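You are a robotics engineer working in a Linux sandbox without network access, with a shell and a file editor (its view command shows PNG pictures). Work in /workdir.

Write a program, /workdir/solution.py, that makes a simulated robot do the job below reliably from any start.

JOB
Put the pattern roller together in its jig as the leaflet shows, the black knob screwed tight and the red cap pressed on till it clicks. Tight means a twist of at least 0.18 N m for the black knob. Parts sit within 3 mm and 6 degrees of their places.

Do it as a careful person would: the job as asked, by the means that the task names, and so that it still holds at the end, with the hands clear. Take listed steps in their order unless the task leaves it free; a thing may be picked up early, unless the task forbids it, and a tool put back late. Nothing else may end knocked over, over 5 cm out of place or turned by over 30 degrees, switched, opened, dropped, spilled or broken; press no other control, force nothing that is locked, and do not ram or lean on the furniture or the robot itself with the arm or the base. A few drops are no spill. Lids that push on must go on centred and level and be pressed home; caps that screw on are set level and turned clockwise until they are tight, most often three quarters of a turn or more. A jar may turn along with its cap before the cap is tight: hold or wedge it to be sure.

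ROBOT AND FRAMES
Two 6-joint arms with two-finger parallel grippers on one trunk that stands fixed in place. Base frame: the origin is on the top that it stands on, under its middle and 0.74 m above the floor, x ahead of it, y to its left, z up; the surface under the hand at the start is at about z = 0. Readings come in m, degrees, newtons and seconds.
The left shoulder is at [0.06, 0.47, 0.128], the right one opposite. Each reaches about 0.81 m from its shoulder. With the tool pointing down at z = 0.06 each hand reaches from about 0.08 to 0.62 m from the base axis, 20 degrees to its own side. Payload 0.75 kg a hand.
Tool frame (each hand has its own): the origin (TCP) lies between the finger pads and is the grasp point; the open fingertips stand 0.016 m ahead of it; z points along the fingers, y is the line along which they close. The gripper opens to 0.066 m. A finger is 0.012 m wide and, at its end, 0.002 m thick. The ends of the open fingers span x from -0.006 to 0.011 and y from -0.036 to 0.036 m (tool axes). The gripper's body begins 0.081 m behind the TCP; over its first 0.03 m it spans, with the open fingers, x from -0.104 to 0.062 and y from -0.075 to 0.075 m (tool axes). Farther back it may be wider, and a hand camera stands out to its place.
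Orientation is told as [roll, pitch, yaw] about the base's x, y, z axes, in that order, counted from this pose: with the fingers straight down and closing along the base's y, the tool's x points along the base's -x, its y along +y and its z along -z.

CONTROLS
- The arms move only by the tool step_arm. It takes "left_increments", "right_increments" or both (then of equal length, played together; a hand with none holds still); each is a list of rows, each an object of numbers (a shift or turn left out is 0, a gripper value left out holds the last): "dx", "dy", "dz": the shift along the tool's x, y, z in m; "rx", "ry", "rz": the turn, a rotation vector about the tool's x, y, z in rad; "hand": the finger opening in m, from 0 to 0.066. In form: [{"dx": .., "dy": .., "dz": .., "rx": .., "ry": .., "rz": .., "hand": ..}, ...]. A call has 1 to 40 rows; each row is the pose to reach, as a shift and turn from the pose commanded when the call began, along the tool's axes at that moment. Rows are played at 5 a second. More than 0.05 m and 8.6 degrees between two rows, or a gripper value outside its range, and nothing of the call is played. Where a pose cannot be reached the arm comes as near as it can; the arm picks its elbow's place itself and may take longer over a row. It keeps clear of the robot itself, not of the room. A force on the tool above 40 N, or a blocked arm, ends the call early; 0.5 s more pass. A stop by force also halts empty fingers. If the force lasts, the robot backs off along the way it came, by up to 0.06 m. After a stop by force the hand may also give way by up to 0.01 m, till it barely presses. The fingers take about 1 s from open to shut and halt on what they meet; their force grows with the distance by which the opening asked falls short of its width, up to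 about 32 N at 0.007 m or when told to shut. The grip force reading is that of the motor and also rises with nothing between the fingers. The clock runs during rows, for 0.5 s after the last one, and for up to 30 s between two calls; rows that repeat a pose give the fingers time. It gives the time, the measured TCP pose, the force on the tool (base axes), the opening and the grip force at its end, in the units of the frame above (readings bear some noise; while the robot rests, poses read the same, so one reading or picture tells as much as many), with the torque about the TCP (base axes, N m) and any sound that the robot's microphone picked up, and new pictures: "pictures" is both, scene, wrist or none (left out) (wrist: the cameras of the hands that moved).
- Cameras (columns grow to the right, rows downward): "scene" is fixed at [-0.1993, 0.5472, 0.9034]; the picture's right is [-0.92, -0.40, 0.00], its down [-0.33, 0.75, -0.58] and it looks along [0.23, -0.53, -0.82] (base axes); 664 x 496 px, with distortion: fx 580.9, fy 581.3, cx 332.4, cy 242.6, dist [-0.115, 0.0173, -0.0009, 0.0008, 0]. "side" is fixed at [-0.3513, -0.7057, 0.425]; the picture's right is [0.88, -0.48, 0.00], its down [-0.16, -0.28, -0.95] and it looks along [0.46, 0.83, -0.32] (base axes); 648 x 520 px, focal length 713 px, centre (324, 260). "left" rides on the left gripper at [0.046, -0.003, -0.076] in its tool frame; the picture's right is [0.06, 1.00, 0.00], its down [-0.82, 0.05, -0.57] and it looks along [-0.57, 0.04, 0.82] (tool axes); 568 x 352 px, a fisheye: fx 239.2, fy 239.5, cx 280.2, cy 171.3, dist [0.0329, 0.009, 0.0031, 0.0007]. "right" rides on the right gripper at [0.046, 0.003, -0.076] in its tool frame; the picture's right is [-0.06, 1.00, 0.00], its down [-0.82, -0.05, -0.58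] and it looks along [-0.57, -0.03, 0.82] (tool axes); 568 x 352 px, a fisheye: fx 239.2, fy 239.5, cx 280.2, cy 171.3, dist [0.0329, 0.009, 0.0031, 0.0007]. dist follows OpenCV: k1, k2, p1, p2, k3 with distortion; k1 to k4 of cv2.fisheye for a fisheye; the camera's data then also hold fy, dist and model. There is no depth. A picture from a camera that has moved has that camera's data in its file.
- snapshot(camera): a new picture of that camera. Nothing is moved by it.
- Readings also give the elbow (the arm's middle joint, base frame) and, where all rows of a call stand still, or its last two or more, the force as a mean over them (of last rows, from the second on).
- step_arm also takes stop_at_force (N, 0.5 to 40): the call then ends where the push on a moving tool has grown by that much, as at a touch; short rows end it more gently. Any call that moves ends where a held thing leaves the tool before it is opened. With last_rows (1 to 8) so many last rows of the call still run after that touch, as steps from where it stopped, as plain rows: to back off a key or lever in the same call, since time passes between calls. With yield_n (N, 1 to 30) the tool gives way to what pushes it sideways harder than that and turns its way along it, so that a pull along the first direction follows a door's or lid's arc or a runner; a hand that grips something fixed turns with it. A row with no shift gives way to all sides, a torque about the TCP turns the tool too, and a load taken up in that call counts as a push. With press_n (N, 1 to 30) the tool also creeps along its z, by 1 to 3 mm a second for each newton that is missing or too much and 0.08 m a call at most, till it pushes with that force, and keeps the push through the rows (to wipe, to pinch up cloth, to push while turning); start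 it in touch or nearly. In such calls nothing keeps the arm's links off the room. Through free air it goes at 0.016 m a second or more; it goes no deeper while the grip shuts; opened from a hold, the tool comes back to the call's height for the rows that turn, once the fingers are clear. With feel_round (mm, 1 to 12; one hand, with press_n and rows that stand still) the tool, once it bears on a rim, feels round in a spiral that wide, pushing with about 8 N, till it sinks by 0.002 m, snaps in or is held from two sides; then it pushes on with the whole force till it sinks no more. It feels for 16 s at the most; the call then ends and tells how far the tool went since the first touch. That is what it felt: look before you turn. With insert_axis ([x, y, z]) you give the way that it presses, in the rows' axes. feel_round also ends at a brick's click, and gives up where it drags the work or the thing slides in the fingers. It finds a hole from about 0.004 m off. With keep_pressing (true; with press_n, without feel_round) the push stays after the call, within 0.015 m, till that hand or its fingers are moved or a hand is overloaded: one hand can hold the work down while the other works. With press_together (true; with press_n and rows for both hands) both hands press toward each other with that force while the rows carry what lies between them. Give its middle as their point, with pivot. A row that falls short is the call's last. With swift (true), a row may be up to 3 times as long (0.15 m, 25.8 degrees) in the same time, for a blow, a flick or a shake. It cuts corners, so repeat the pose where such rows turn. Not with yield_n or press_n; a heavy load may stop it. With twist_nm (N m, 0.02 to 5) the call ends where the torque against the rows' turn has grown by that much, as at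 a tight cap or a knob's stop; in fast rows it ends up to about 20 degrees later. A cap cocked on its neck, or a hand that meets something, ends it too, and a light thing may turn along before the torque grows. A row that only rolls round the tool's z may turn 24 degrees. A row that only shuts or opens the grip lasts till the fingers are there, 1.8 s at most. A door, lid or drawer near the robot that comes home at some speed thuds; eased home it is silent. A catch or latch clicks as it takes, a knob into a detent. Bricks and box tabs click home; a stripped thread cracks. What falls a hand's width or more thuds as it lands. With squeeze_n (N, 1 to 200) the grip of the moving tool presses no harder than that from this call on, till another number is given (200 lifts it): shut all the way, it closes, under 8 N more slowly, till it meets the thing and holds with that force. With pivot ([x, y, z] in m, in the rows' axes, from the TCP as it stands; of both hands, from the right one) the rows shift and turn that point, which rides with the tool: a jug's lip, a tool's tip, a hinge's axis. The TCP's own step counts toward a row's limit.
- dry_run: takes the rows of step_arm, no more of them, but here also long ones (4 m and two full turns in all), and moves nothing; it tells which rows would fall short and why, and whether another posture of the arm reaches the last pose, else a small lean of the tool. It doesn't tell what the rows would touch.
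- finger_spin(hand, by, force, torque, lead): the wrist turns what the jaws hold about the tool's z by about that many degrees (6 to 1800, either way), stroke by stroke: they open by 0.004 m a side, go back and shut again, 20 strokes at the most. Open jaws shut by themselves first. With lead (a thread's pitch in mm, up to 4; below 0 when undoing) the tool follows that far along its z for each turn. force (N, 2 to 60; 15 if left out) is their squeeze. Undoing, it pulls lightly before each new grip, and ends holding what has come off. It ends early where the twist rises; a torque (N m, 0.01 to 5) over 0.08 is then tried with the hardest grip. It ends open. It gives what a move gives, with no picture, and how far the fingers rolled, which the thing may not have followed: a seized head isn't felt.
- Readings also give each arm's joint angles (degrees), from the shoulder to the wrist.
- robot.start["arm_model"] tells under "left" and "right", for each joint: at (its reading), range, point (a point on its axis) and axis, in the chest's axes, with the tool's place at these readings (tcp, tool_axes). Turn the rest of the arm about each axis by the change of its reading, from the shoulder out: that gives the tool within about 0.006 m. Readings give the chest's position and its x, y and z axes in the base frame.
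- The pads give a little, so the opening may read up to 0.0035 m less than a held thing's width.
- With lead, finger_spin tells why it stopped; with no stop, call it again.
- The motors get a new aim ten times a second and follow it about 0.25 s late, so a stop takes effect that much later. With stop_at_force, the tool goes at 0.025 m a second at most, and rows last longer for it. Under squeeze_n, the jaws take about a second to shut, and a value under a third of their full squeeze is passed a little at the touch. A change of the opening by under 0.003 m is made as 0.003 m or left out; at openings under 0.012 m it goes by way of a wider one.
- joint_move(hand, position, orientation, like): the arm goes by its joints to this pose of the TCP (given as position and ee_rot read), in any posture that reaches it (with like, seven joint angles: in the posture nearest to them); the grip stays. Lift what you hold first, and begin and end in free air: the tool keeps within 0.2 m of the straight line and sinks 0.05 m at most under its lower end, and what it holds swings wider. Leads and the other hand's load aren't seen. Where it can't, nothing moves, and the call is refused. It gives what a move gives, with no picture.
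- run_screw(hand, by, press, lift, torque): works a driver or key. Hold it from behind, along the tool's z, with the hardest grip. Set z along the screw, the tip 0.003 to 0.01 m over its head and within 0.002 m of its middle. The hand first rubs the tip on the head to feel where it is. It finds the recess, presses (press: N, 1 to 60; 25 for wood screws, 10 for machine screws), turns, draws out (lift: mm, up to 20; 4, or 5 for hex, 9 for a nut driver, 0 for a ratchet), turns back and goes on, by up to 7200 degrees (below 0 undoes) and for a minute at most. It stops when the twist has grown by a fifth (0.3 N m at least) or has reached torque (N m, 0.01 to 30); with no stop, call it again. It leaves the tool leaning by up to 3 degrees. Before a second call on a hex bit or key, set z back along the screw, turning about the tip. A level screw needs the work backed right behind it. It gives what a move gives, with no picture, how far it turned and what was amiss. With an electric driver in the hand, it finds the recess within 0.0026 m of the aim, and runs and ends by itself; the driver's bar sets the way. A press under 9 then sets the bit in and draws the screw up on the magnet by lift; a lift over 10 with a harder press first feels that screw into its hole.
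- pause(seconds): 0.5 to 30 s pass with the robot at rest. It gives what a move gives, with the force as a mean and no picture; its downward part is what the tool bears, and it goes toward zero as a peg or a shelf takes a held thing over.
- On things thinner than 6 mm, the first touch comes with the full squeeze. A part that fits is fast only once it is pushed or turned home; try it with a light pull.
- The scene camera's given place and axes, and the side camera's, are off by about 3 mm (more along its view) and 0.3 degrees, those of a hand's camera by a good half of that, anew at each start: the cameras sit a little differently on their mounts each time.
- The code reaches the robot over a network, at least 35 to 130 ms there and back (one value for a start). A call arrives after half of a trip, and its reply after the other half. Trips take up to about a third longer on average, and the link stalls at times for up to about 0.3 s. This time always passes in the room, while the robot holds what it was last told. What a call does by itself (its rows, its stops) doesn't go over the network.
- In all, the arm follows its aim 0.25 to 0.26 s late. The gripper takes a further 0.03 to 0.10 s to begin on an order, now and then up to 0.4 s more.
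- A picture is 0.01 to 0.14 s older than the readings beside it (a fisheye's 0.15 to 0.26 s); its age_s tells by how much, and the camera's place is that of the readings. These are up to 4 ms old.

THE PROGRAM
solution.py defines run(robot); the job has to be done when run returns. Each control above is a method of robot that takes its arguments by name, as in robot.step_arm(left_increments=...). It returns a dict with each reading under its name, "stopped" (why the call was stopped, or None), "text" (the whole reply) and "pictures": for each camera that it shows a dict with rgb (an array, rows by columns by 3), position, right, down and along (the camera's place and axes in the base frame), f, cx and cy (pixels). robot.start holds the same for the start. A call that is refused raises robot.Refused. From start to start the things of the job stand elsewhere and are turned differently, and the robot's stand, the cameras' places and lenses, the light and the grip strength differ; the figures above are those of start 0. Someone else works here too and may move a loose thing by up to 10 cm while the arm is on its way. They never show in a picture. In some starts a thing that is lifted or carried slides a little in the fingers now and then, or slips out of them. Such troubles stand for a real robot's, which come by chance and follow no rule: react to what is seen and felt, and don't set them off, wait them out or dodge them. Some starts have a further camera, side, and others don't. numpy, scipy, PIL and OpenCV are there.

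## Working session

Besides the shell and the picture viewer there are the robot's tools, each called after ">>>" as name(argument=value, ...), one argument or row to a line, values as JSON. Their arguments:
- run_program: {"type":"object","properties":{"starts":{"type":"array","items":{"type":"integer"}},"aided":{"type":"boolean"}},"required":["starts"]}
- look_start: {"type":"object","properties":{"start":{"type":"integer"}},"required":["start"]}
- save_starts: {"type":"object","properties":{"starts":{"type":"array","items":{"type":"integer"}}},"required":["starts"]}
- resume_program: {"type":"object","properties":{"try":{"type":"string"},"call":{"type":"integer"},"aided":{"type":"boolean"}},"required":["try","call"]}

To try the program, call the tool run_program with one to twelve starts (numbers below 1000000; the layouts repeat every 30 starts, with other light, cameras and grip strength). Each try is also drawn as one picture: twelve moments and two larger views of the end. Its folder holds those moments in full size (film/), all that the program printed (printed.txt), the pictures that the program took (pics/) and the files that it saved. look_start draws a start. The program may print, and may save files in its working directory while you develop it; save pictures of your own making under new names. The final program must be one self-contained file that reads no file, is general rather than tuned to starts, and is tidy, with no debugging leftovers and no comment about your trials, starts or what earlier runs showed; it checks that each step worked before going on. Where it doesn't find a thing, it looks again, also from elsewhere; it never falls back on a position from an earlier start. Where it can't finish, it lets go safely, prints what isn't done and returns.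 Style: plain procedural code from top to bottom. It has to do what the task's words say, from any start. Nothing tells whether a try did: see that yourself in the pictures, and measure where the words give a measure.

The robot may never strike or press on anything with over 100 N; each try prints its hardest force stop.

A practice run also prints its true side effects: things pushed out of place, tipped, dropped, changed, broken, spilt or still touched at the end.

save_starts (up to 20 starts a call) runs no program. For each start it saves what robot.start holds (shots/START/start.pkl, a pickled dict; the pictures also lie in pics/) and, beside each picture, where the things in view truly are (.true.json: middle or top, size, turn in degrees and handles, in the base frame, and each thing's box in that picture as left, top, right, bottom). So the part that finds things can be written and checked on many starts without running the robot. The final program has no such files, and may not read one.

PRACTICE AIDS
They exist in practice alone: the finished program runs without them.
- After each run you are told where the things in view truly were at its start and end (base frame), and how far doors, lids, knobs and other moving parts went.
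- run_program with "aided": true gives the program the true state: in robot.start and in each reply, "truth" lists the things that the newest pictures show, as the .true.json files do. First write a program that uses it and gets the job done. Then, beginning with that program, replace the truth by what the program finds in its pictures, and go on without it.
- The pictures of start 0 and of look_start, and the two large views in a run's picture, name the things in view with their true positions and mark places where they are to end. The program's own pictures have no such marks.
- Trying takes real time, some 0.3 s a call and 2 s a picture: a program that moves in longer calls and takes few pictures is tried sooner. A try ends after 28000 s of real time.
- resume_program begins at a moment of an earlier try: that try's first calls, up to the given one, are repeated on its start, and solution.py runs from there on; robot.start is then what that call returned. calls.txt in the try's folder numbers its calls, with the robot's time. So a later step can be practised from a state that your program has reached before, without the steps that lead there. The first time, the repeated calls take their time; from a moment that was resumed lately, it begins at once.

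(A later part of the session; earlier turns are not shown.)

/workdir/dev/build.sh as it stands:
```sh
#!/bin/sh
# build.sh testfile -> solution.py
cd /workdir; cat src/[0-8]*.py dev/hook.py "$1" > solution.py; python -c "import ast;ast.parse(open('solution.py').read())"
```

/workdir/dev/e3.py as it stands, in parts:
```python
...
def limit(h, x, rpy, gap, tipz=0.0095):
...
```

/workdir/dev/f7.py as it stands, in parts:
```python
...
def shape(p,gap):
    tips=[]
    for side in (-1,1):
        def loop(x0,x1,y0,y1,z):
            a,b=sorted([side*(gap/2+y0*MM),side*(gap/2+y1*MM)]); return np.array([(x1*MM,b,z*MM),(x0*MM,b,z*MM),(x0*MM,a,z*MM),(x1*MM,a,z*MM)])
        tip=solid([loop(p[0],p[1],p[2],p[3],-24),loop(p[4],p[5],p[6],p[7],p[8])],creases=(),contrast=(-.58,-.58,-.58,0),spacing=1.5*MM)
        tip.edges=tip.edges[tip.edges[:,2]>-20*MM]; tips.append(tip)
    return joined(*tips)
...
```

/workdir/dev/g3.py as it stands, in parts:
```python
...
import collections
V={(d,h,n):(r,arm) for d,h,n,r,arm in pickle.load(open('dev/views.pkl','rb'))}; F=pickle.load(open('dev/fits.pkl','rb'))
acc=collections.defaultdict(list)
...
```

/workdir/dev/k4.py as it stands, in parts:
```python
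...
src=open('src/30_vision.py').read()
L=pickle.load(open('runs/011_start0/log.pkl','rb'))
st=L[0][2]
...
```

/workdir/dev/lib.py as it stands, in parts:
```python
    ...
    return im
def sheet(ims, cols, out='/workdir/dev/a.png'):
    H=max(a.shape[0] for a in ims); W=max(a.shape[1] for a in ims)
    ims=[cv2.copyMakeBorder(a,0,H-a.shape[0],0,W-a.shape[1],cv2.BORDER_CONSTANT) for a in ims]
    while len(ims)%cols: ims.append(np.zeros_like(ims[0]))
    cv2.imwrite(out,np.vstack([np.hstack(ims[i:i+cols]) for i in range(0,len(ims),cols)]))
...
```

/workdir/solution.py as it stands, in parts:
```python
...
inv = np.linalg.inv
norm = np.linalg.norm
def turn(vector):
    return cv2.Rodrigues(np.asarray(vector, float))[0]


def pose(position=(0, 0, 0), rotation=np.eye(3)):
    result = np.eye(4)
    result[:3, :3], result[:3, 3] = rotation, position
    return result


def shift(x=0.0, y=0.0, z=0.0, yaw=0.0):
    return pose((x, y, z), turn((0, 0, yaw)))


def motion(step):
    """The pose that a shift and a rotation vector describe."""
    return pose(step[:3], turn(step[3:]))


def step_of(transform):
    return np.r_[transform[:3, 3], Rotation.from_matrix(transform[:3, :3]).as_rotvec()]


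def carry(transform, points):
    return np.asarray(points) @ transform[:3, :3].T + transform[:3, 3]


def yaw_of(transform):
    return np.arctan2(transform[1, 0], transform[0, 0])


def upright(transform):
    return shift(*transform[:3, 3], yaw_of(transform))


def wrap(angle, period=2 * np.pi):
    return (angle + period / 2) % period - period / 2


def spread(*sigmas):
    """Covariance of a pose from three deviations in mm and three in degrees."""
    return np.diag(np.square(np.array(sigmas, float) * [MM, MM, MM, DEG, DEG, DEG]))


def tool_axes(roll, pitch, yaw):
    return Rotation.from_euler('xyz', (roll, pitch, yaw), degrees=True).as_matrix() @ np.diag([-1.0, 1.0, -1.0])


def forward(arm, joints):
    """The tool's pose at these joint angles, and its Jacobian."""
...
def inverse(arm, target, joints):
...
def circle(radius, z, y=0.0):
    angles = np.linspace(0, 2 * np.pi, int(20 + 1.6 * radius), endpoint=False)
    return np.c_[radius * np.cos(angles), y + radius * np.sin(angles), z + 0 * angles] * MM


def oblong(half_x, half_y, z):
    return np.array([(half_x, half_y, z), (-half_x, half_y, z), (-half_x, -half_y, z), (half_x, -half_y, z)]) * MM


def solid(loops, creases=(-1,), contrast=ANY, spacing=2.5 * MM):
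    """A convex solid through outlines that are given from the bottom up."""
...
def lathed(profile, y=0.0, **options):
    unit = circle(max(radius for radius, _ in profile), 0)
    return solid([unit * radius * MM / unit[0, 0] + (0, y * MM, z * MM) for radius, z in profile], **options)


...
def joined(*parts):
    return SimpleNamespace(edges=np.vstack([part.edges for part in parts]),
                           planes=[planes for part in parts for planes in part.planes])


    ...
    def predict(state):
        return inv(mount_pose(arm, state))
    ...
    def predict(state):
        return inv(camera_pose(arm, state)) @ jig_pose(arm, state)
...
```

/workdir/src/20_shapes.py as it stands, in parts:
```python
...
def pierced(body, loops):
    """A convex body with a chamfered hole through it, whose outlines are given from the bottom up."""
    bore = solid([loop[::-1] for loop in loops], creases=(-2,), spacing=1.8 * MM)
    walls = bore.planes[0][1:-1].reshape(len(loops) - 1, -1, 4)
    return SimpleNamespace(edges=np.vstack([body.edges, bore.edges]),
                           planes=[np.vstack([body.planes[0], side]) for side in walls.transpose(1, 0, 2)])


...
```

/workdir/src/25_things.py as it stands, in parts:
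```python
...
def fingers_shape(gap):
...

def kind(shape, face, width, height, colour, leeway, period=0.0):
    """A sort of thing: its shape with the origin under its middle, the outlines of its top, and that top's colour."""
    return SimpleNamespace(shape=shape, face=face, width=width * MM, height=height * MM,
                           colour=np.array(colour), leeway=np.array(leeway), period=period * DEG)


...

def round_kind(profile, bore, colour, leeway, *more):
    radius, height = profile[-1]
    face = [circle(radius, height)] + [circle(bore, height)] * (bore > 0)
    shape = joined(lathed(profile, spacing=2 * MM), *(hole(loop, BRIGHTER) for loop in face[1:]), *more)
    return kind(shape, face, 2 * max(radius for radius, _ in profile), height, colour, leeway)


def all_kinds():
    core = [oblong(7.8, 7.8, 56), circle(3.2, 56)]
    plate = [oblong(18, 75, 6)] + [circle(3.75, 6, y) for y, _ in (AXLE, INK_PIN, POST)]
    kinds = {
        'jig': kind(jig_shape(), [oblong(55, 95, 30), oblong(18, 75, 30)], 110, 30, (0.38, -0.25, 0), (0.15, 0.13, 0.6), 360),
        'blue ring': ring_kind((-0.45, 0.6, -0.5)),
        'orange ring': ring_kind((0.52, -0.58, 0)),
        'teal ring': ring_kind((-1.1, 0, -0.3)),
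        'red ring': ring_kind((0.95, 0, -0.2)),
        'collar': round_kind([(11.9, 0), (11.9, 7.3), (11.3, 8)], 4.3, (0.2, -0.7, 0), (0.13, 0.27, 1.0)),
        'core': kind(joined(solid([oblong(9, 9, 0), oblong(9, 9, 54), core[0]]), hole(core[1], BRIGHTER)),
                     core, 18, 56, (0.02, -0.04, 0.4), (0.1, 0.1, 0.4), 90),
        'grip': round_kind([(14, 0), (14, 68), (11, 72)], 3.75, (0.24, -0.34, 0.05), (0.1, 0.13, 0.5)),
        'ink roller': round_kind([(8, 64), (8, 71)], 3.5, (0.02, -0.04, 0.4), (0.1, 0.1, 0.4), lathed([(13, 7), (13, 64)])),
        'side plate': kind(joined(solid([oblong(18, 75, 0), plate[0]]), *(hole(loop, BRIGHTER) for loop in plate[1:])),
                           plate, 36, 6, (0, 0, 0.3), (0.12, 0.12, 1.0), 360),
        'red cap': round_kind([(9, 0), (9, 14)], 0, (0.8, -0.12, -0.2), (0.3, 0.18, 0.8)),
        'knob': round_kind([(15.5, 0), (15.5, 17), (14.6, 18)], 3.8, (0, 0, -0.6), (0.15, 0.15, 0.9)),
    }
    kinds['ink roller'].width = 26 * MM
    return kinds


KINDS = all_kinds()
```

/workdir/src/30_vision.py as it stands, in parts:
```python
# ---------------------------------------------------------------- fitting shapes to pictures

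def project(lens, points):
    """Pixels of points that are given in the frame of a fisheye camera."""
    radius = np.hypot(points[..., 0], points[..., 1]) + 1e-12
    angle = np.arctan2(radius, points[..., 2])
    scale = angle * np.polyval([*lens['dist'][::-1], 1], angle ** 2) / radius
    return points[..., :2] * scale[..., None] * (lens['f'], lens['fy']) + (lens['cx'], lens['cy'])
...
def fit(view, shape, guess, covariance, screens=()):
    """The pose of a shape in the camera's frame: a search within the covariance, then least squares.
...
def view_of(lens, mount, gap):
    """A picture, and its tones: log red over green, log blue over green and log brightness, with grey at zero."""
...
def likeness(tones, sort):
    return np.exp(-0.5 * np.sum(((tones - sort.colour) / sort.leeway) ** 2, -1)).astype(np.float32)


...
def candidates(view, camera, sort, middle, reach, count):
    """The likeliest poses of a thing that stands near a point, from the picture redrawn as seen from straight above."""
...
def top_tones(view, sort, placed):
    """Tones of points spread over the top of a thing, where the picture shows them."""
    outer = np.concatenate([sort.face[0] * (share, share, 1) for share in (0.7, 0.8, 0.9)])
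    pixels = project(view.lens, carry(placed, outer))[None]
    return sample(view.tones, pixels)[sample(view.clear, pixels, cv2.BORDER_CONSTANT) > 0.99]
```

```bash
cd /workdir; python - <<'E'
s=open('src/25_things.py').read()
a=s.index('def kind('); b=s.index('def round_kind')
s=s[:a]+'''def kind(shape, face, width, height, colour, leeway, period=0, flats=0):
    """A sort of thing: its shape with the origin under its middle, the outlines of its top and that top's colour.

    It fits the same way every period degrees and can be gripped every flats degrees; 0 stands for any angle."""
    return SimpleNamespace(shape=shape, face=face, width=width * MM, height=height * MM, colour=np.array(colour),
                           leeway=np.array(leeway), period=period * DEG, flats=flats * DEG)


def ring_kind(colour):
    body = lathed([(25.3, 0), (25, 13), (24, 14)], creases=(-2,))
    body.edges = body.edges[np.abs(body.edges[:, 2] - 13 * MM) < 0.01 * MM]
    bore = [oblong(half, half, z) for half, z in ((10.75, 0), (9.25, 2), (9.25, 12.8), (10.75, 14))]
    return kind(pierced(body, bore), [circle(25, 14), oblong(9.8, 9.8, 14)], 51, 14, colour, (0.3, 0.22, 0.8), 90)


'''+s[b:]
s=s.replace("(0.1, 0.1, 0.4), 90),","(0.1, 0.1, 0.4), 90, 90),").replace("(0.12, 0.12, 1.0), 360),","(0.12, 0.12, 1.0), 360, 180),")
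open('src/25_things.py','w').write(s)
E
cat > src/00_head.py <<'E'
"""Puts the pattern roller together in its jig, with both arms and their hand cameras."""
from types import SimpleNamespace

import cv2
import numpy as np
from scipy.linalg import block_diag
from scipy.spatial.transform import Rotation

MM = 0.001
DEG = np.pi / 180

# Measures of the roller in mm, in the jig's frame. A pin is its place along the frame and the height of its tip.
AXLE, INK_PIN, POST = (57, 119), (17, 109), (-58, 117)
FRAME_TOP = 31
CORE_TOP = 95

# The leaflet: part, arm, place along the frame, height where it meets its pin, height of its seat,
# and how high above its foot the fingertips take it.
LEAFLET = [
    ('collar', 'left', AXLE[0], AXLE[1], FRAME_TOP, 2.3),
    ('core', 'right', AXLE[0], AXLE[1], 39, 35),
    ('blue ring', 'left', AXLE[0], CORE_TOP, 39, 4.5),
    ('orange ring', 'left', AXLE[0], CORE_TOP, 53, 4.5),
    ('teal ring', 'left', AXLE[0], CORE_TOP, 67, 4.5),
    ('red ring', 'left', AXLE[0], CORE_TOP, 81, 4.5),
    ('collar', 'left', AXLE[0], AXLE[1], CORE_TOP, 2.3),
    ('grip', 'right', POST[0], POST[1], FRAME_TOP, 48),
    ('ink roller', 'right', INK_PIN[0], INK_PIN[1], FRAME_TOP, 46),
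    ('side plate', 'right', 0, AXLE[1], 103, 1.5),
    ('red cap', 'right', AXLE[0], AXLE[1], 109, 4),
    ('knob', 'right', POST[0], POST[1], 109, 7),
]

# Heights in m: what a loose part may stand on, and where the foot of a carried part travels.
TABLE, BOARD, BATTENS, JIG_TOP = 0.0, 0.008, 0.016, 0.030
TRAVEL = 0.145


class Setback(Exception):
    """A step did not go as it should."""


E
cat > src/40_belief.py <<'E'
# ---------------------------------------------------------------- where hand, jig and part truly are
# Each arm keeps a Kalman filter of five times six numbers: the offsets of its joint readings, of its camera on
# the mount and of the jig, the error of the present reading, and the offset of the part that it is going for.

OFFSETS, MOUNT, JIG, READING, PART = (slice(first, first + 6) for first in range(0, 30, 6))
JOINTS = [0, 1, 3, 4, 5, 6]


def make_arm(start, side):
    model, lens = start['arm_model'][side], start['pictures'][side]
    chest = pose(start['chest position'], np.transpose(start['chest axes']))
    axes = np.array(model['axis'])[JOINTS] @ chest[:3, :3].T
    tool = chest @ pose(model['tcp'], Rotation.from_matrix(np.transpose(model['tool_axes'])).as_matrix())
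    facing = Rotation.from_matrix(np.transpose([lens['right'], lens['down'], lens['along']])).as_matrix()
    zero = np.radians(model['at'])[JOINTS]
    doubt = block_diag(np.eye(6) * (3 * DEG) ** 2, spread(1.5, 1.5, 1.5, 0.25, 0.25, 0.25), np.zeros((18, 18)))
    return SimpleNamespace(side=side, sign=1 if side == 'left' else -1, zero=zero, joints=zero, tool_at_zero=tool,
                           axes=axes / norm(axes, axis=1, keepdims=True), limits=np.radians(model['range'])[JOINTS],
                           points=carry(chest, np.array(model['point'])[JOINTS]),
                           mount=inv(tool) @ pose(lens['position'], facing), state=np.zeros(30), doubt=doubt,
                           jig=None, part=None, load=None, placed=[], around=[])


def renew(arm, block, doubt):
    arm.state[block], arm.doubt[block], arm.doubt[:, block] = 0, 0, 0
    arm.doubt[block, block] = doubt


def take_reading(arm, reply):
    read = pose(reply[arm.side + '_position'], tool_axes(*reply[arm.side + '_ee_rot']))
    joints = inverse(arm, read, np.radians(reply[arm.side + '_joint angles'])[JOINTS])
    travel = norm(joints - arm.joints)
    if travel > 1e-5:
        arm.doubt[OFFSETS, OFFSETS] += np.eye(6) * travel * (0.1 * DEG) ** 2
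        renew(arm, READING, spread(0.15, 0.15, 0.2, 0.07, 0.07, 0.07))
    arm.joints, arm.gap = joints, reply[arm.side + '_finger_gap']


def tool_pose(arm, state=None):
    state = arm.state if state is None else state
    return forward(arm, arm.joints + state[OFFSETS])[0] @ motion(state[READING])


def mount_pose(arm, state=None):
    return arm.mount @ motion((arm.state if state is None else state)[MOUNT])


def camera_pose(arm, state=None):
    return tool_pose(arm, state) @ mount_pose(arm, state)


def jig_pose(arm, state=None):
    return arm.jig @ motion((arm.state if state is None else state)[JIG])


def part_pose(arm, state=None):
    return arm.part @ motion((arm.state if state is None else state)[PART])


def in_camera(arm, pose_of):
    """Turns a function that gives a pose from a state into one that gives it in the camera's frame."""
    return lambda state: inv(camera_pose(arm, state)) @ pose_of(arm, state)


def slopes_of(predict, state):
    back = inv(predict(state))
    return np.transpose([step_of(back @ predict(state + 1e-4 * unit)) for unit in np.eye(len(state))]) / 1e-4


def expected_doubt(arm, predict, own):
    slopes = slopes_of(predict, arm.state)
    return slopes @ arm.doubt @ slopes.T + own


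def learn(arm, predict, own, result):
    """Takes a fit into the filter. predict gives the fitted pose from a state, own is the doubt of that."""
    state = arm.state
    for _ in range(3):
        slopes = slopes_of(predict, state)
        before = slopes @ arm.doubt @ slopes.T + own
        gain = arm.doubt @ slopes.T @ inv(before)
        state = arm.state + gain @ (step_of(inv(predict(state)) @ result.pose) + slopes @ (state - arm.state))
    after = inv(inv(before) + result.information)
    arm.state, arm.doubt = state, arm.doubt - gain @ (before - after) @ gain.T


def track(arm, view, shape, predict, own, screens=(), share=0.6, count=12):
    """Fits a shape where the filter expects it, and learns from it if enough of its edges show there."""
    result = fit(view, shape, predict(arm.state), expected_doubt(arm, predict, own), screens)
    if result.share < share or result.count < count:
        return False
    learn(arm, predict, own, result)
    return True


def learn_mount(arm, view):
    whole = SimpleNamespace(lens=view.lens, image=view.image, clear=np.ones_like(view.clear))
    return track(arm, whole, fingers_shape(arm.gap), lambda state: inv(mount_pose(arm, state)),
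                 spread(0.1, 0.1, 0.1, 0.05, 0.05, 0.05), share=0.7)


def screens_of(arm, jig=True, load=True):
    """What may hide something from the hand's camera, as shapes with their poses in the camera's frame."""
    screens = [(arm.load.sort.shape, inv(mount_pose(arm)) @ arm.load.pose)] if load and arm.load else []
    if arm.jig is not None:
        seen = inv(camera_pose(arm)) @ jig_pose(arm)
        screens += [(part.sort.shape, seen @ part.pose) for part in arm.placed] + [(KINDS['jig'].shape, seen)] * jig
    return screens


def track_jig(arm, view, pushes=(0.2, 6)):
    """Follows the jig, which may have been pushed by about so many mm."""
    doubt = arm.doubt
    for push in pushes:
        arm.doubt = doubt.copy()
        arm.doubt[JIG, JIG] += spread(push, push, 0, 0, 0, push / 2)
        if track(arm, view, KINDS['jig'].shape, in_camera(arm, jig_pose), spread(0.05, 0.05, 0.1, 0.03, 0.03, 0.03),
                 screens_of(arm, jig=False), count=30):
            return True
    arm.doubt = doubt
    return False


def discover_jig(arm, view, middle, reach):
    """Looks for the jig without knowing where it is, either way round."""
    sort, camera, best = KINDS['jig'], camera_pose(arm), None
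    for found in candidates(view, camera, sort, middle, reach, 2):
        for guess in (found, found @ shift(yaw=np.pi)):
            seen = inv(camera) @ guess
            for doubt in (spread(4, 4, 8, 4, 4, 3), spread(2, 2, 4, 3, 3, 1)):
                result = fit(view, sort.shape, seen, doubt, [(part.sort.shape, seen @ part.pose) for part in arm.placed])
                seen = result.pose
            if result.share > 0.7 and result.count > (best.count if best else 70):
                best = result
    if best:
        arm.jig = upright(camera @ best.pose)
        arm.jig[2, 3] = TABLE
        renew(arm, JIG, spread(20, 20, 1, 0.1, 0.1, 6))
        learn(arm, in_camera(arm, jig_pose), spread(0.5, 0.5, 0.5, 0.3, 0.3, 0.3), best)
    return best is not None


def locate(arm, view, sort, middle, reach):
    """Things of a sort that stand near a point and at about its height, the surest first."""
    camera, screens, things = camera_pose(arm), screens_of(arm), []
    for guess in candidates(view, camera, sort, np.array(middle), reach, 3):
        sight = carry(inv(guess), camera[:3, 3]) - (0, 0, sort.height)
        slip = np.r_[sight / sight[2], 0, 0, 0] * 5 * MM
        doubt = spread(2, 2, 0.3, 0.5, 0.5, 5 if sort.period else 0.01) + np.outer(slip, slip)
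        result = fit(view, sort.shape, inv(camera) @ guess, doubt, screens)
        tones = top_tones(view, sort, result.pose)
        if result.count >= 12 and len(tones):
            merit = result.share * float(likeness(np.median(tones, 0), sort)) ** 0.25
            things.append(SimpleNamespace(sort=sort, pose=upright(camera @ result.pose), fit=result, merit=merit))
    return sorted(things, key=lambda thing: -thing.merit)


def follow_part(arm, thing):
    """Takes a thing that was just located into the filter."""
    arm.part = thing.pose
    renew(arm, PART, spread(10, 10, 6, 0.3, 0.3, 8 if thing.sort.period else 0.01))
    learn(arm, in_camera(arm, part_pose), spread(0.3, 0.3, 1, 0.3, 0.3, 1), thing.fit)


def rest_part(arm, supports):
    """Tells the filter that the part stands on the nearest of these heights, if one is near."""
    height = part_pose(arm)[2, 3]
    miss = min((support - height for support in supports), key=abs)
    if abs(miss) < 4.5 * MM:
        index = PART.start + 2
        gain = arm.doubt[index] / (arm.doubt[index, index] + (0.4 * MM) ** 2)
        arm.state, arm.doubt = arm.state + gain * miss, arm.doubt - np.outer(gain, arm.doubt[index])


def see_load(arm, view):
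    """Measures how the held part sits between the fingers, where it may have slid or swung."""
    load, mount = arm.load, mount_pose(arm)
    slopes = slopes_of(lambda step: HOLD @ motion(step) @ inv(HOLD) @ load.pose, np.zeros(6))
    best = None
    for slide in (spread(0.15, 0.05, 0.15, 0.1, 0.2, 0.1), spread(3, 0.3, 3, 2, 6, 2)):
        doubt = load.doubt + slopes @ slide @ slopes.T
        doubt[5, 5] += (slide[0, 0] / load.sort.width ** 2) * (load.sort.flats == 0 < load.sort.period)
        result = fit(view, load.sort.shape, inv(mount) @ load.pose, doubt, screens_of(arm, load=False))
        if best is None or result.count > best.count * 1.12 + 2:
            best, prior = result, doubt
    if best.share < 0.45 or best.count < 10:
        return False
    load.pose, load.doubt = mount @ best.pose, inv(inv(prior) + best.information)
    return True


E
python - <<'E'
s=open('/workdir/src/30_vision.py').read()
s=s.replace("fitting shapes to pictures\n\n","fitting shapes to pictures\n\nEDGE_NOISE = 0.4\nEDGE_COUNT = 40\n\n\n")
open('/workdir/src/30_vision.py','w').write(s)
s=open('/workdir/src/25_things.py').read()
s=s.replace("KINDS = all_kinds()\n","KINDS = all_kinds()\nHOLD = shift(3.75 * MM, 0, 16 * MM)  # the point of the tool where the fingertips bear on a part\n")
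open('/workdir/src/25_things.py','w').write(s)
E
cat > src/50_motion.py <<'E'
# ---------------------------------------------------------------- moving
# Friction leaves each joint short of its command. Each arm keeps the command that it last gave and, for
# either way of each joint, the lead that the command needs; it learns these leads as it goes.

ROW_KEYS = ('dx', 'dy', 'dz', 'rx', 'ry', 'rz')
OPEN = 0.066


def call(arm, control, **options):
    reply = getattr(arm.robot, control)(**options)
    if arm.side + '_position' in reply:
        take_reading(arm, reply)
    return reply


def rows_for(arm, commands):
    back = inv(forward(arm, arm.command)[0])
    return [dict(zip(ROW_KEYS, map(float, step_of(back @ forward(arm, joints)[0])))) for joints in commands]


def play(arm, commands, hand=None, picture=False, **options):
    """Sends joint commands as rows and keeps track of the command. Gives the last reply."""
    for first in range(0, len(commands), 40):
        batch = commands[first:first + 40]
        rows = rows_for(arm, batch)
        if hand is not None:
            rows = [dict(row, hand=float(hand)) for row in rows]
        wanted = 'wrist' if picture and first + 40 >= len(commands) else 'none'
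        reply = call(arm, 'step_arm', pictures=wanted, **{arm.side + '_increments': rows}, **options)
        arm.command = batch[-1]
        if reply['stopped']:
            arm.command, arm.anchored = arm.joints, False
            raise Setback(reply['stopped'])
    if arm.load and arm.gap < arm.load.gap - 4 * MM:
        raise Setback('the part has left the fingers')
    return reply


def anchor(arm):
    """Gives the arm a known command at the place where it is. Only in free air."""
    joints = arm.joints + arm.leads.mean(0)
    where = forward(arm, joints)[0]
    angles = Rotation.from_matrix(where[:3, :3] @ np.diag([-1.0, 1.0, -1.0])).as_euler('xyz', degrees=True)
    like = np.insert(np.degrees(joints), 2, 0)
    call(arm, 'joint_move', hand=arm.side, position=where[:3, 3].tolist(), orientation=angles.tolist(), like=like.tolist())
    arm.command, arm.anchored = joints, True


def joint_path(arm, targets, stride):
    """Joint readings along straight lines through true tool poses, easing in and out of each."""
    joints, path = arm.joints + arm.state[OFFSETS], []
    here = forward(arm, joints)[0]
    for target in targets:
        way, swing = target[:3, 3] - here[:3, 3], step_of(inv(here) @ target)[3:]
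        length = max(norm(way) / stride, norm(swing) / (5.5 * DEG))
        count = max(1, int(np.ceil(length * 1.3)) + (length > 0.4))
        for share in np.arange(1, count + 1) / count:
            share -= 0.3 * np.sin(2 * np.pi * share) / (2 * np.pi)
            joints = inverse(arm, pose(here[:3, 3] + share * way, here[:3, :3] @ turn(share * swing)), joints)
            path.append(joints - arm.state[OFFSETS])
        here = target
    return path


def move(arm, *targets, stride=0.03, free=True, **options):
    """Moves the tool through true poses. free tells that nothing is touched, so the leads can be learnt."""
    start, reached, command, way, commands = arm.joints, arm.joints, arm.command, np.zeros(6), []
    for goal in joint_path(arm, targets, stride):
        going = np.abs(goal - reached) > 0.04 * DEG
        way = np.where(going, np.sign(goal - reached), way)
        reached = np.where(going, goal, reached)
        command = np.where(going, goal + np.where(way > 0, arm.leads[1], arm.leads[0]), command)
        commands.append(command)
    reply = play(arm, commands + [command] * (1 + bool(options.get('picture'))), **options)
    if free and arm.anchored:
        far = min(1.0, norm(arm.joints - start) / (15 * DEG))
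        for joint in np.flatnonzero(way):
            side = int(way[joint] > 0)
            change = np.clip(reached[joint] - arm.joints[joint], -0.8 * DEG, 0.8 * DEG) * (0.45 + 0.55 * far)
            arm.leads[side, joint] += change
            width = way[joint] * (arm.leads[side, joint] - arm.leads[1 - side, joint] - 0.5 * far * change)
            arm.leads[1 - side, joint] = arm.leads[side, joint] - way[joint] * np.clip(width, 0.05 * DEG, 2.5 * DEG)
    return reply


def miss_of(arm, target, point=(0, 0, 0)):
    """How far a point of the tool is from where it would be at the target, and by what angle the tool is off."""
    here = tool_pose(arm)
    return carry(here, point) - carry(target, point), norm(step_of(inv(target) @ here)[3:])


def settle(arm, target, point, tolerance, height_weight=0.4):
    """Repeats a move in free air till a point of the tool is where it should be."""
    for attempt in range(8):
        offset, angle = miss_of(arm, target, point)
        if norm(offset * (1, 1, height_weight)) < tolerance * (1 + attempt / 8) and angle < 0.7 * DEG:
            return
        move(arm, target)


def joints_for(arm, targets):
    """Joint readings for true poses, one after the other, or None where the arm would be stretched or at a limit."""
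    joints, path = arm.joints + arm.state[OFFSETS], []
    wrist = carry(inv(arm.tool_at_zero), arm.points[4])
    for target in targets:
        if norm(carry(target, wrist) - arm.points[1]) > 0.578:
            return None
        joints = inverse(arm, target, joints)
        path.append(joints - arm.state[OFFSETS])
        room = np.minimum(path[-1] - arm.limits[:, 0], arm.limits[:, 1] - path[-1])
        if norm(step_of(inv(target) @ forward(arm, joints)[0])) > 1e-4 or room.min() < 2 * DEG:
            return None
    return path


def in_reach(arm, targets):
    """Whether the arm can take these true poses without meeting the robot itself."""
    path = joints_for(arm, targets)
    if path is None:
        return False
    try:
        reply = arm.robot.dry_run(**{arm.side + '_increments': rows_for(arm, path + arm.leads.mean(0))})
    except arm.robot.Refused:
        return False
    return 'short' not in reply['text']


def set_fingers(arm, gap, rows=5, **options):
    return play(arm, [arm.command] * rows, hand=gap, **options)


def look(arm, reply=None):
    """The hand camera's view: from a reply that holds one, else from a new picture."""
    if reply is None or arm.side not in reply.get('pictures', {}):
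        reply = call(arm, 'snapshot', camera=arm.side)
    return view_of(reply['pictures'][arm.side], mount_pose(arm), arm.gap)


def look_from(arm, *targets, **options):
    return look(arm, move(arm, *targets, picture=True, **options))


def hand_at(arm, position, pitch=0.0, swing=0.0):
    """A tool pose with the fingers down and the camera toward the arm's own side, leant and swung in degrees."""
    return pose(position, tool_axes(0, pitch, swing - 90 * arm.sign))


def aloft(arm, target=None):
    """The pose straight above this one at which fingers and load pass over everything."""
    target = tool_pose(arm) if target is None else target
    lowest = min((target @ point)[2, 3] for point in [HOLD] + ([arm.load.pose] if arm.load else []))
    return shift(z=max(0.0, TRAVEL - lowest)) @ target


def park(arm):
    """Takes the hand up and back to its own side, out of the other's way."""
    spot = hand_at(arm, (0.2, 0.32 * arm.sign, 0.22))
    if norm(tool_pose(arm)[:3, 3] - spot[:3, 3]) > 0.02:
        move(arm, aloft(arm), spot)


def ready_arm(robot, side):
    arm = make_arm(robot.start, side)
    arm.robot = robot
    arm.leads = (np.outer((-0.5, 0.5), (0.45, 0.8, 0.7, 0.15, 0.2, 0.3)) + (0, -0.4, -0.4, 0, 0, 0)) * DEG
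    take_reading(arm, robot.start)
    learn_mount(arm, look(arm, robot.start))
    anchor(arm)
    return arm


E
cat > src/60_plan.py <<'E'
# ---------------------------------------------------------------- choosing how to hold a part

PITCHES = (0, -10, 10, -17, 17, -24, 24, 30, -30, 35, 40)


def hand_shape(gap):
    """Fingers, body and camera of the gripper, in the tool's frame."""
    def slab(x, y, z):
        return oblong((x[1] - x[0]) / 2, abs(y[1] - y[0]) / 2, z) + (np.mean(x) * MM, np.mean(y) * MM, 0)
    solids = [[slab((-104, 62), (-75, 75), z) for z in (-160, -81)], [slab((28, 70), (-23, 23), z) for z in (-100, -68)]]
    for side in (-1, 1):
        inner = gap / 2 / MM
        solids.append([slab(x, side * (inner + np.array(y)), z) for x, y, z in
                       (((-27, 26), (7, 30), -81), ((-22, 22), (5, 27), -44), ((-1.2, 8.7), (0, 1.8), 16.2))])
    return joined(*(solid(loops, spacing=1.0) for loops in solids))


def clearance(hand, tool, points):
    local = carry(inv(tool), points)
    return min((local @ planes[:, :3].T - planes[:, 3]).max(1).min() for planes in hand.planes)


def obstacles(arm, target):
    """Points on the jig, on the parts that are in place and on the loose parts other than this one."""
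    jig = jig_pose(arm)
    things = [(KINDS['jig'], jig)] + [(part.sort, jig @ part.pose) for part in arm.placed]
    things += [(thing.sort, thing.pose) for thing in arm.around
               if norm(thing.pose[:2, 3] - target[:2, 3]) > thing.sort.width / 2]
    return np.vstack([carry(where, sort.shape.edges[:, :3]) for sort, where in things])


def grasp_pose(arm, stand, depth, pitch, swing):
    """The tool pose that puts the lower corner of the fingertips this high above the part's foot."""
    tool = hand_at(arm, (0, 0, 0), pitch, swing)
    tool[:3, 3] = stand[:3, 3] + (0, 0, depth + 4 * MM * abs(np.sin(pitch * DEG))) - carry(tool, HOLD[:3, 3])
    return tool


def swing_of(arm, tool):
    return wrap(np.arctan2(-tool[0, 1], tool[1, 1]) + arm.sign * np.pi / 2) / DEG


def plan_seating(arm, step, held, hand, points, room):
    """The turn about its pin with which a part, held this way, can be taken down to its seat; or None."""
    def tool(yaw, z):
        return jig_pose(arm) @ shift(0, step.y, z, yaw) @ inv(held)
    period = step.sort.period
    yaws = np.arange(0, 359 * DEG, period) if period else np.arange(-90, 91, 15) * DEG - swing_of(arm, tool(0, 0)) * DEG
    for yaw in sorted(yaws, key=lambda yaw: abs(swing_of(arm, tool(yaw, 0)))):
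        poses = [tool(yaw, TRAVEL), tool(yaw, step.seat)]
        if joints_for(arm, poses) and clearance(hand, poses[1], points) > min(room, 1 * MM):
            return yaw, poses
    return None


def plan_grasp(arm, step, stand):
    """Pitch, swing, opening and turn for taking a part from where it stands to its seat, the plainest way first."""
    sort, points = step.sort, obstacles(arm, stand)
    square = wrap(yaw_of(stand), sort.flats or sort.period) / DEG if sort.period else 0.0
    swings = square + np.arange(-180, 181, sort.flats / DEG or 15)
    ways = [(pitch, swing) for pitch in PITCHES for swing in swings[np.abs(swings) < 110]]
    ways.sort(key=lambda way: abs(way[0]) + 0.15 * abs(way[1]) + 0.3 * abs(way[1] - square))
    for spare, room in ((12 * MM, 3 * MM), (7 * MM, 0.5 * MM), (5 * MM, -2 * MM)):
        gap = min(OPEN, sort.width + spare)
        hand = hand_shape(gap)
        set_fingers(arm, gap, 3)
        for pitch, swing in ways:
            grasp = grasp_pose(arm, stand, step.depth, pitch, swing)
            poses = [aloft(arm, grasp), shift(z=-3 * MM) @ grasp]
            if clearance(hand, grasp, points) < room or not joints_for(arm, poses):
                continue
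            seating = plan_seating(arm, step, inv(grasp) @ stand, hand, points, room)
            if seating and in_reach(arm, poses + seating[1]):
                return SimpleNamespace(pitch=pitch, swing=swing, gap=gap, yaw=seating[0])
    raise Setback('there is no way to take hold of it')


E
cat > src/70_find.py <<'E'
# ---------------------------------------------------------------- finding the jig and the parts

def find_jig(arm):
    """Finds the jig, then views it from several sides, which tells where the hand truly is."""
    for x, y in ((0.14, 0.11), (0.18, 0.2), (0.2, 0.05), (0.12, 0.25)):
        view = look_from(arm, aloft(arm), aloft(arm, hand_at(arm, (x, y * arm.sign + 0.03, 0.23), 5)))
        if not discover_jig(arm, view, np.array([x, (y - 0.11) * arm.sign, TABLE]), 0.2):
            continue
        middle, seen = jig_pose(arm)[:3, 3], 0
        for dx, dy, z, pitch, swing in ((0.02, 0.05, 0.19, 15, 30), (0, 0.05, 0.2, -12, -30), (0, 0.04, 0.165, 0, 0)):
            spot = aloft(arm, hand_at(arm, middle + (dx, dy * arm.sign, z), pitch, swing))
            seen += bool(joints_for(arm, [spot])) and track_jig(arm, look_from(arm, spot))
        if seen >= 2:
            return
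    raise Setback('the jig is not to be found')


def survey(arm, spot, pitch, supports):
    """Looks at the table round a spot and notes the loose parts that stand there."""
    view = look_from(arm, aloft(arm), hand_at(arm, (*spot, 0.18), pitch), hand=OPEN)
    arm.around = []
    for name in {step.name for step in arm.to_do}:
        for support in supports:
            height = max(support, BATTENS) if name == 'side plate' and support == BOARD else support
            arm.around += [thing for thing in locate(arm, view, KINDS[name], (*spot, height), 0.15) if thing.merit > 0.45]


def find_part(arm, step):
    """Finds a loose part: first on its own side of the jig, then from other places. Gives the arm and the thing."""
    home = arm.arms[step.side]
    spots = [(home, (0.11, 0.26 if home.sign > 0 else -0.18), 16, [BOARD])]
    for seeker in (home, home.other):
        spots += [(seeker, (x, y * seeker.sign), pitch, [BOARD, JIG_TOP]) for x, y, pitch in
                  ((0.12, 0.2, 5), (0.2, 0.27, 10), (0.03, 0.24, 10), (0.13, 0.06, 0), (0.21, 0.1, 0))]
    for seeker, spot, pitch, supports in spots:
        take_over(seeker)
        survey(seeker, spot, pitch, supports)
        things = [thing for thing in seeker.around if thing.sort is step.sort and
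                  sum(norm(thing.pose[:2, 3] - place) < 8 * MM for place in step.misses) < 2]
        if things:
            best = max(thing.merit for thing in things)
            things = [thing for thing in things if thing.merit > (0.6 if step.name == 'collar' else 0.999) * best]
            return seeker, max(things, key=lambda thing: norm(thing.pose[:2, 3] - seeker.points[0, :2]))
    raise Setback('it is not to be found')


def take_over(arm):
    """Gives this arm the room over the jig."""
    park(arm.other)
    if arm.jig is None:
        find_jig(arm)


E
cat > src/80_work.py <<'E'
# ---------------------------------------------------------------- taking a part and putting it on its pin

def pick(arm, step, thing):
    """Closes in on a part, looking again on the way, grips it and lifts it clear of what it stood on."""
    sort = step.sort
    follow_part(arm, thing)
    plan = plan_grasp(arm, step, thing.pose)

    def grasp(lift=0.0):
        stand = part_pose(arm)
        turned = wrap(yaw_of(stand) - yaw_of(thing.pose)) / DEG if sort.period else 0.0
        return shift(z=lift) @ grasp_pose(arm, stand, step.depth, plan.pitch, plan.swing + turned)

    over = sort.height - step.depth
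    for route in ([aloft(arm, grasp()), grasp(over + 0.045)], [grasp(over + 0.012)]):
        view = look_from(arm, *route)
        if not track(arm, view, sort.shape, in_camera(arm, part_pose), spread(0.15, 0.15, 0.5, 0.3, 0.3, 0.5),
                     screens_of(arm), share=0.5):
            step.misses.append(thing.pose[:2, 3])
            raise Setback('it is not where it was seen')
        rest_part(arm, [TABLE, BOARD, JIG_TOP] + [BATTENS] * (step.name == 'side plate'))
    move(arm, grasp(over + 0.004), stride=0.01)
    settle(arm, grasp(over + 0.004), HOLD[:3, 3], 1.2 * MM)
    move(arm, grasp(2 * MM), stride=0.01)
    move(arm, grasp(), stride=0.01)
    settle(arm, grasp(), HOLD[:3, 3], 0.9 * MM, 1.0)
    set_fingers(arm, 0, 7)
    if not -4.5 * MM < arm.gap - sort.width < 2 * MM:
        raise Setback('the fingers did not close on it')
    held = inv(tool_pose(arm)) @ upright(part_pose(arm))
    held[1, 3] = 0
    arm.load = SimpleNamespace(sort=sort, pose=held, gap=arm.gap, opening=plan.gap, yaw=plan.yaw, origin=part_pose(arm),
                               doubt=spread(0.6, 0.6, 0.5, 0.7, 0.7, 1.5 if sort.period else 0.01))
    if not see_load(arm, look_from(arm, shift(z=0.035) @ tool_pose(arm), stride=0.012)):
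        raise Setback('it does not show between the fingers')


def aim(arm, step, z, offset=(0, 0, 0)):
    """The tool pose that holds the load upright over its pin, with its foot at this height."""
    where = shift(offset[0], step.y + offset[1], z, arm.load.yaw + offset[2])
    return jig_pose(arm) @ where @ inv(arm.load.pose)


def foot_height(arm):
    return (inv(jig_pose(arm)) @ tool_pose(arm) @ arm.load.pose)[2, 3]


def lower(arm, step, goal, stride, offset=(0, 0, 0)):
    """Lowers the load till its foot is at the goal or something bears it. Tells whether it got there."""
    height = asked = foot_height(arm)
    while height > goal + 0.6 * MM:
        drop = min(stride, height - goal + 1.5 * MM)
        asked -= drop
        move(arm, aim(arm, step, asked, offset), stride=0.005, free=False)
        before, height = height, foot_height(arm)
        if before - height < 0.3 * drop and height - asked > 5 * MM:
            break
    return height < goal + 2 * MM


def sight(arm, view, pushes=(0.2, 6)):
    """Measures the load and the jig in one view."""
    if not see_load(arm, view):
        raise Setback('it does not show between the fingers')
    return track_jig(arm, view, pushes)


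def bring(arm, step):
    """Carries the load over its pin, keeping away from the trunk."""
    def route():
        start, end = aloft(arm), aim(arm, step, TRAVEL)
        return start, pose((max(start[0, 3], end[0, 3]), start[1, 3], end[2, 3]), start[:3, :3]), end
    if not sight(arm, look_from(arm, *route()), (1.5, 6)):
        find_jig(arm)
        sight(arm, look_from(arm, aim(arm, step, TRAVEL)))


def enter(arm, step, depth):
    """Gets the load's hole this far over the tip of its pin. Where it bears on the tip, it is lifted and tried anew."""
    twist = 3 * DEG * (step.sort.period == 90 * DEG)
    stack = wrap(yaw_of(arm.placed[-1].pose), np.pi / 2) if step.name.endswith('ring') else 0.0
    for x, y, yaw in ((0, 0, 0), (0, 0, 0), (0, 1, 1), (0, -1, -1), (1, 0, 2), (-1, 0, -2), (0, 2, 0), (0, -2, 0)):
        offset = (x * MM, y * MM, stack + yaw * twist)
        sight(arm, look_from(arm, aim(arm, step, step.entry + 9 * MM, offset), stride=0.012), (0.5, 6))
        start = aim(arm, step, step.entry + 2.5 * MM, offset)
        move(arm, start, stride=0.005)
        settle(arm, start, arm.load.pose[:3, 3], 0.55 * MM)
        if lower(arm, step, step.entry - depth, 3 * MM, offset):
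            return
        move(arm, aim(arm, step, step.entry + 4 * MM, offset), stride=0.005, free=False)
    raise Setback('it does not go on its pin')


def let_go(arm):
    """Opens the fingers a little and rises straight up."""
    opening, arm.load = arm.load.opening, None
    set_fingers(arm, opening)
    return look_from(arm, shift(z=0.012) @ aloft(arm), stride=0.015)


def see_placed(arm, step, view):
    """The part's pose in the jig's frame if the view shows it on its seat, else None."""
    track_jig(arm, view, (1.5, 6))
    seen = inv(camera_pose(arm)) @ jig_pose(arm)
    doubt = spread(0.7, 0.7, 2.5, 0.7, 0.7, 4 if step.sort.period == 90 * DEG else 0.3)
    result = fit(view, step.sort.shape, seen @ shift(0, step.y, step.seat), doubt, screens_of(arm))
    where = inv(seen) @ result.pose
    return where if result.share > 0.5 and result.count >= 10 and abs(where[2, 3] - step.seat) < 2.5 * MM else None


def put_on(arm, step):
    bring(arm, step)
    enter(arm, step, 7 * MM)
    if not lower(arm, step, step.seat, 8 * MM):
        raise Setback('it sticks above its seat')
    where = see_placed(arm, step, let_go(arm))
    note('PLACED', step.name, None if where is None else step_of(where) * U)
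    arm.placed.append(SimpleNamespace(sort=step.sort, pose=shift(0, step.y, step.seat, 0 if where is None else yaw_of(where))))


E
cat > dev/t4.py <<'E'
def setup(robot):
    arms = {side: ready_arm(robot, side) for side in ('left', 'right')}
    to_do = [SimpleNamespace(name=name, sort=KINDS[name], side=side, y=y * MM, entry=entry * MM, seat=seat * MM, depth=depth * MM, misses=[])
             for name, side, y, entry, seat, depth in LEAFLET]
    placed = []
    for side, other in (('left', 'right'), ('right', 'left')):
        arms[side].other, arms[side].arms, arms[side].placed, arms[side].to_do = arms[other], arms, placed, to_do
    return arms, to_do

def run(robot):
    robot = Spy(robot)
    try:
        arms, to_do = setup(robot)
        while len(to_do) > 2:
            step = to_do[0]; note('STEP', step.name)
            for attempt in range(3):
                try:
                    arm, thing = find_part(arms['left'], step)
                    pick(arm, step, thing)
                    break
                except Setback as e:
                    note('SETBACK', e)
                    if arm.load or attempt == 2: raise
            put_on(arm, step); to_do.pop(0)
        for arm in arms.values(): park(arm)
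    finally:
        dump()
E
cat > dev/hook.py <<'E'
# ---- development logging (not part of the final file)
import pickle, copy, time
LOG = []; FITS = []
U = np.array([1000, 1000, 1000, 57.3, 57.3, 57.3])
np.set_printoptions(suppress=True, linewidth=220, precision=1)
TRACE = open('trace.txt', 'w')
NCALL = [0]
def note(*a):
    print(NCALL[0], *a, file=TRACE, flush=True)
class Spy:
    def __init__(s, robot): s._r = robot; s.start = robot.start; s.Refused = robot.Refused; LOG.append(('start', None, robot.start))
    def __getattr__(s, name):
        def f(**kw):
            try: r = getattr(s._r, name)(**kw)
            except s.Refused as e: note('REFUSED', name, e); raise
            NCALL[0] += 1
            LOG.append((name, kw, dict(r)))
            t = r['text']; extra = [l for l in t.split('\n') if l and not l.startswith(('time_s', 'left_', 'right_', 'chest', 'truth', 'pictures', 'The picture'))]
            if name == 'dry_run': note('dry', t[:150])
            elif r.get('stopped') or (extra and not r.get('pictures')) or 'sound' in t or 'short' in t: note('TEXT', name, r.get('stopped'), extra)
            return r
        return f
def dump():
    pickle.dump(LOG, open('log.pkl', 'wb')); pickle.dump(FITS, open('fits.pkl', 'wb'))
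def _wrap(name, after):
    old = globals()[name]
    def new(*a, **kw):
        r = old(*a, **kw); after(r, *a, **kw); return r
    globals()[name] = new
def _move(r, arm, *targets, **kw):
    o, a = miss_of(arm, targets[-1]); s = ''
    if arm.load and arm.jig is not None:
        w = step_of(upright(inv(jig_pose(arm))) @ tool_pose(arm) @ arm.load.pose @ shift(yaw=-arm.load.yaw)) * U
        if abs(w[0]) < 10: s = 'foot %s' % (step_of(inv(jig_pose(arm)) @ tool_pose(arm) @ arm.load.pose @ shift(yaw=-arm.load.yaw)) * U)
    note('mv', arm.side[0], 'F' if kw.get('free', True) else 'c', targets[-1][:3, 3] * 1000, 'miss', o * 1000, '%.1f' % (a / DEG), 'F', r[arm.side + '_contact_force'], s)
_wrap('move', _move)
LAST = [None]
def _fit(r, view, shape, *a, **kw):
    name = next((k for k, s in KINDS.items() if s.shape is shape), 'fingers'); LAST[0] = r
    if r.count: FITS.append((NCALL[0], name, r.edges.pixels.astype(np.float32), (abs(r.miss) < 1) & (r.found > .25), r.share, r.pose))
_wrap('fit', _fit)
def _sh(): return '%.2f/%d' % (LAST[0].share, LAST[0].count)
_wrap('track_jig', lambda r, arm, *a, **k: note('jig', r, _sh(), step_of(jig_pose(arm)) * U))
_wrap('rest_part', lambda r, arm, *a: note('part', _sh(), step_of(part_pose(arm)) * U))
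_wrap('see_load', lambda r, arm, *a: note('load', r, ['%.2f/%d' % (f[4], f[3].sum()) for f in FITS[-2:]], step_of(inv(HOLD) @ arm.load.pose @ pose((0, 0, 0), np.diag([-1., 1, -1])))[:3] * 1000, 'up', arm.load.pose[:2, 2] / DEG, 'yaw %.1f' % (yaw_of(arm.load.pose) / DEG), 'gap', arm.gap))
_wrap('survey', lambda r, arm, *a: note('survey', [(next(k for k, s in KINDS.items() if s is t.sort), np.round(t.pose[:3, 3] * 1000).astype(int).tolist(), round(float(t.merit), 2)) for t in arm.around]))
_wrap('plan_grasp', lambda r, *a: note('plan', {k: round(float(v), 3) for k, v in vars(r).items()}))
E
cat > dev/tr.sh <<'E'
#!/bin/sh
# tr.sh run [from] [to] [exclude-regex]
sed 's/  */ /g; s/\[ /[/g; s/ \]/]/g' /workdir/runs/$1*/trace.txt | awk -v a=${2:-0} -v b=${3:-99999} '$1>=a && $1<=b' | grep -Ev "${4:-^zzz}" | cut -c1-220
E
cat > dev/ov.py <<'E'
# ov.py run cols scale call[:name]... -> dev/a.png  (pictures with the fits made on them)
import sys,glob,pickle,cv2,numpy as np
d=glob.glob('/workdir/runs/'+sys.argv[1]+'*')[0]; cols=int(sys.argv[2]); S=float(sys.argv[3])
L=pickle.load(open(d+'/log.pkl','rb')); F=pickle.load(open(d+'/fits.pkl','rb')); ims=[]
for a in sys.argv[4:]:
    i,*nm=a.split(':'); i=int(i)
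    while not L[i][2].get('pictures'): i-=1
    p=list(L[i][2]['pictures'].values())[0]; im=cv2.resize(np.ascontiguousarray(p['rgb'][:,:,::-1]),None,fx=S,fy=S,interpolation=cv2.INTER_CUBIC)
    best={}
    for f in F:
        if f[0]==i and (not nm or any(n and n in f[1] for n in nm)) and (f[1] not in best or f[3].sum()>best[f[1]][3].sum()): best[f[1]]=f
    for f in best.values():
        for q,g in zip(f[2],f[3]): cv2.circle(im,(int(((q[0]+.5)*S-.5)*16),int(((q[1]+.5)*S-.5)*16)),10,(0,255,0) if g else (0,0,255),-1,cv2.LINE_AA,4)
    if S>1.5 and p['rgb'].shape[1]==568: im=im[:int(300*S),int(150*S):int(410*S)].copy()
    cv2.putText(im,str(i),(4,16),0,.55,(0,255,255),1); ims.append(im)
H=max(a.shape[0] for a in ims); W=max(a.shape[1] for a in ims)
ims=[cv2.copyMakeBorder(a,0,H-a.shape[0],0,W-a.shape[1],cv2.BORDER_CONSTANT) for a in ims]
while len(ims)%cols: ims.append(np.zeros_like(ims[0]))
cv2.imwrite('/workdir/dev/a.png',np.vstack([np.hstack(ims[i:i+cols]) for i in range(0,len(ims),cols)]))
E
dev/build.sh dev/t4.py; python -m pyflakes solution.py 2>/dev/null | head; python - <<'E'
import os; os.chdir('/tmp'); exec(open('/workdir/solution.py').read())
h=hand_shape(.036); print([p.shape for p in h.planes])
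for p in ((0,0,10),(3,19,15),(3,25,0),(0,0,-90),(50,0,-75),(3,17,15),(3,-19,15)): print(p,round(clearance(h,np.eye(4),np.array([p])*MM)*1000,1))
E
```

```text
[(6, 4), (6, 4), (10, 4), (10, 4)]
(0, 0, 10) 20.1
(3, 19, 15) 0.8
(3, 25, 0) -1.5
(0, 0, -90) -9.0
(50, 0, -75) -7.0
(3, 17, 15) 2.8
(3, -19, 15) 0.8
```

>>> run_program(
  starts=[0],
  aided=true,
)

```text
start 0: the program crashed; ended at 84 s after 49 calls; force stops 0; side effects: none; picture: runs/012_start0/film.png
truly, at the start (base frame, m): blue wave ring middle [0.139, 0.207, 0.015], turned -95.0 degrees; orange diamond ring middle [0.051, 0.3, 0.015], turned -83.0 degrees; teal bubble ring middle [0.146, 0.292, 0.015], turned -71.0 degrees; red zigzag ring middle [0.044, 0.215, 0.015], turned -59.0 degrees; brass collar middle [0.079, 0.359, 0.012], turned 85.0 degrees; brass collar middle [0.129, 0.355, 0.012], turned 85.0 degrees; square core middle [0.145, -0.128, 0.036], turned -92.0 degrees; ink roller middle [0.143, -0.193, 0.044], turned -92.0 degrees; wooden grip middle [0.141, -0.258, 0.044], turned -92.0 degrees; side plate middle [0.019, -0.189, 0.019], turned -92.0 degrees; black knob middle [0.082, -0.231, 0.017], turned 88.0 degrees; red axle cap middle [0.084, -0.151, 0.016], turned 88.0 degrees; pattern roller leaflet middle [0.406, 0.001, 0.133], turned -92.0 degrees; roller frame middle [0.125, 0.03, 0.072], turned -90.0 degrees; roller jig middle [0.125, 0.03, 0.015], turned -90.0 degrees; teal t-shirt middle [0.509, 0.553, 0.03], its own corners (two of the hem, then the upper outer ends) [[0.543, 0.542, 0.002], [0.534, 0.484, 0.002], [0.553, 0.521, 0.023], [0.474, 0.553, 0.002]], the middle of its top edge [0.476, 0.49, 0.003], 21% lying open
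truly, at the end (base frame, m): blue wave ring middle [0.139, 0.207, 0.015], turned -95.0 degrees; orange diamond ring middle [0.051, 0.3, 0.015], turned -83.0 degrees; teal bubble ring middle [0.146, 0.292, 0.015], turned -71.0 degrees; red zigzag ring middle [0.044, 0.215, 0.015], turned -59.0 degrees; brass collar middle [0.079, 0.359, 0.012], turned 85.0 degrees; brass collar middle [0.129, 0.355, 0.012], turned 85.0 degrees; square core middle [0.145, -0.128, 0.036], turned -92.0 degrees; ink roller middle [0.143, -0.193, 0.044], turned -92.0 degrees; wooden grip middle [0.141, -0.258, 0.044], turned -92.0 degrees; side plate middle [0.019, -0.189, 0.019], turned -92.0 degrees; black knob middle [0.082, -0.231, 0.017], turned 88.0 degrees; red axle cap middle [0.084, -0.151, 0.016], turned 88.0 degrees; ring board middle [0.094, 0.274, 0.004], turned -95.0 degrees; large blue pan middle [0.197, -0.432, 0.008], turned -88.0 degrees; large pink pan middle [0.27, -0.432, 0.008], turned -84.0 degrees; large red pan middle [0.197, -0.492, 0.008], turned -94.0 degrees
Traceback (most recent call last):
  File "solution.py", line 1142, in run
    pick(arm, step, thing)
    ~~~~^^^^^^^^^^^^^^^^^^
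  File "solution.py", line 980, in pick
    move(arm, grasp(2 * MM), stride=0.01)
    ~~~~^^^^^^^^^^^^^^^^^^^^^^^^^^^^^^^^^
  File "solution.py", line 1104, in new
    r = old(*a, **kw); after(r, *a, **kw); return r
  File "solution.py", line 729, in move
    reply = play(arm, commands + [command] * (1 + bool(options.get('picture'))), **options)
  File "solution.py", line 684, in play
    reply = call(arm, 'step_arm', pictures=wanted, **{arm.side + '_increments': rows}, **options)
  File "solution.py", line 665, in call
    reply = getattr(arm.robot, control)(**options)
  File "solution.py", line 1090, in f
    try: r = getattr(s._r, name)(**kw)
             ~~~~~~~~~~~~~~~~~~~^^^^^^
Refused: row 1 steps farther than a row can; nothing moved
```

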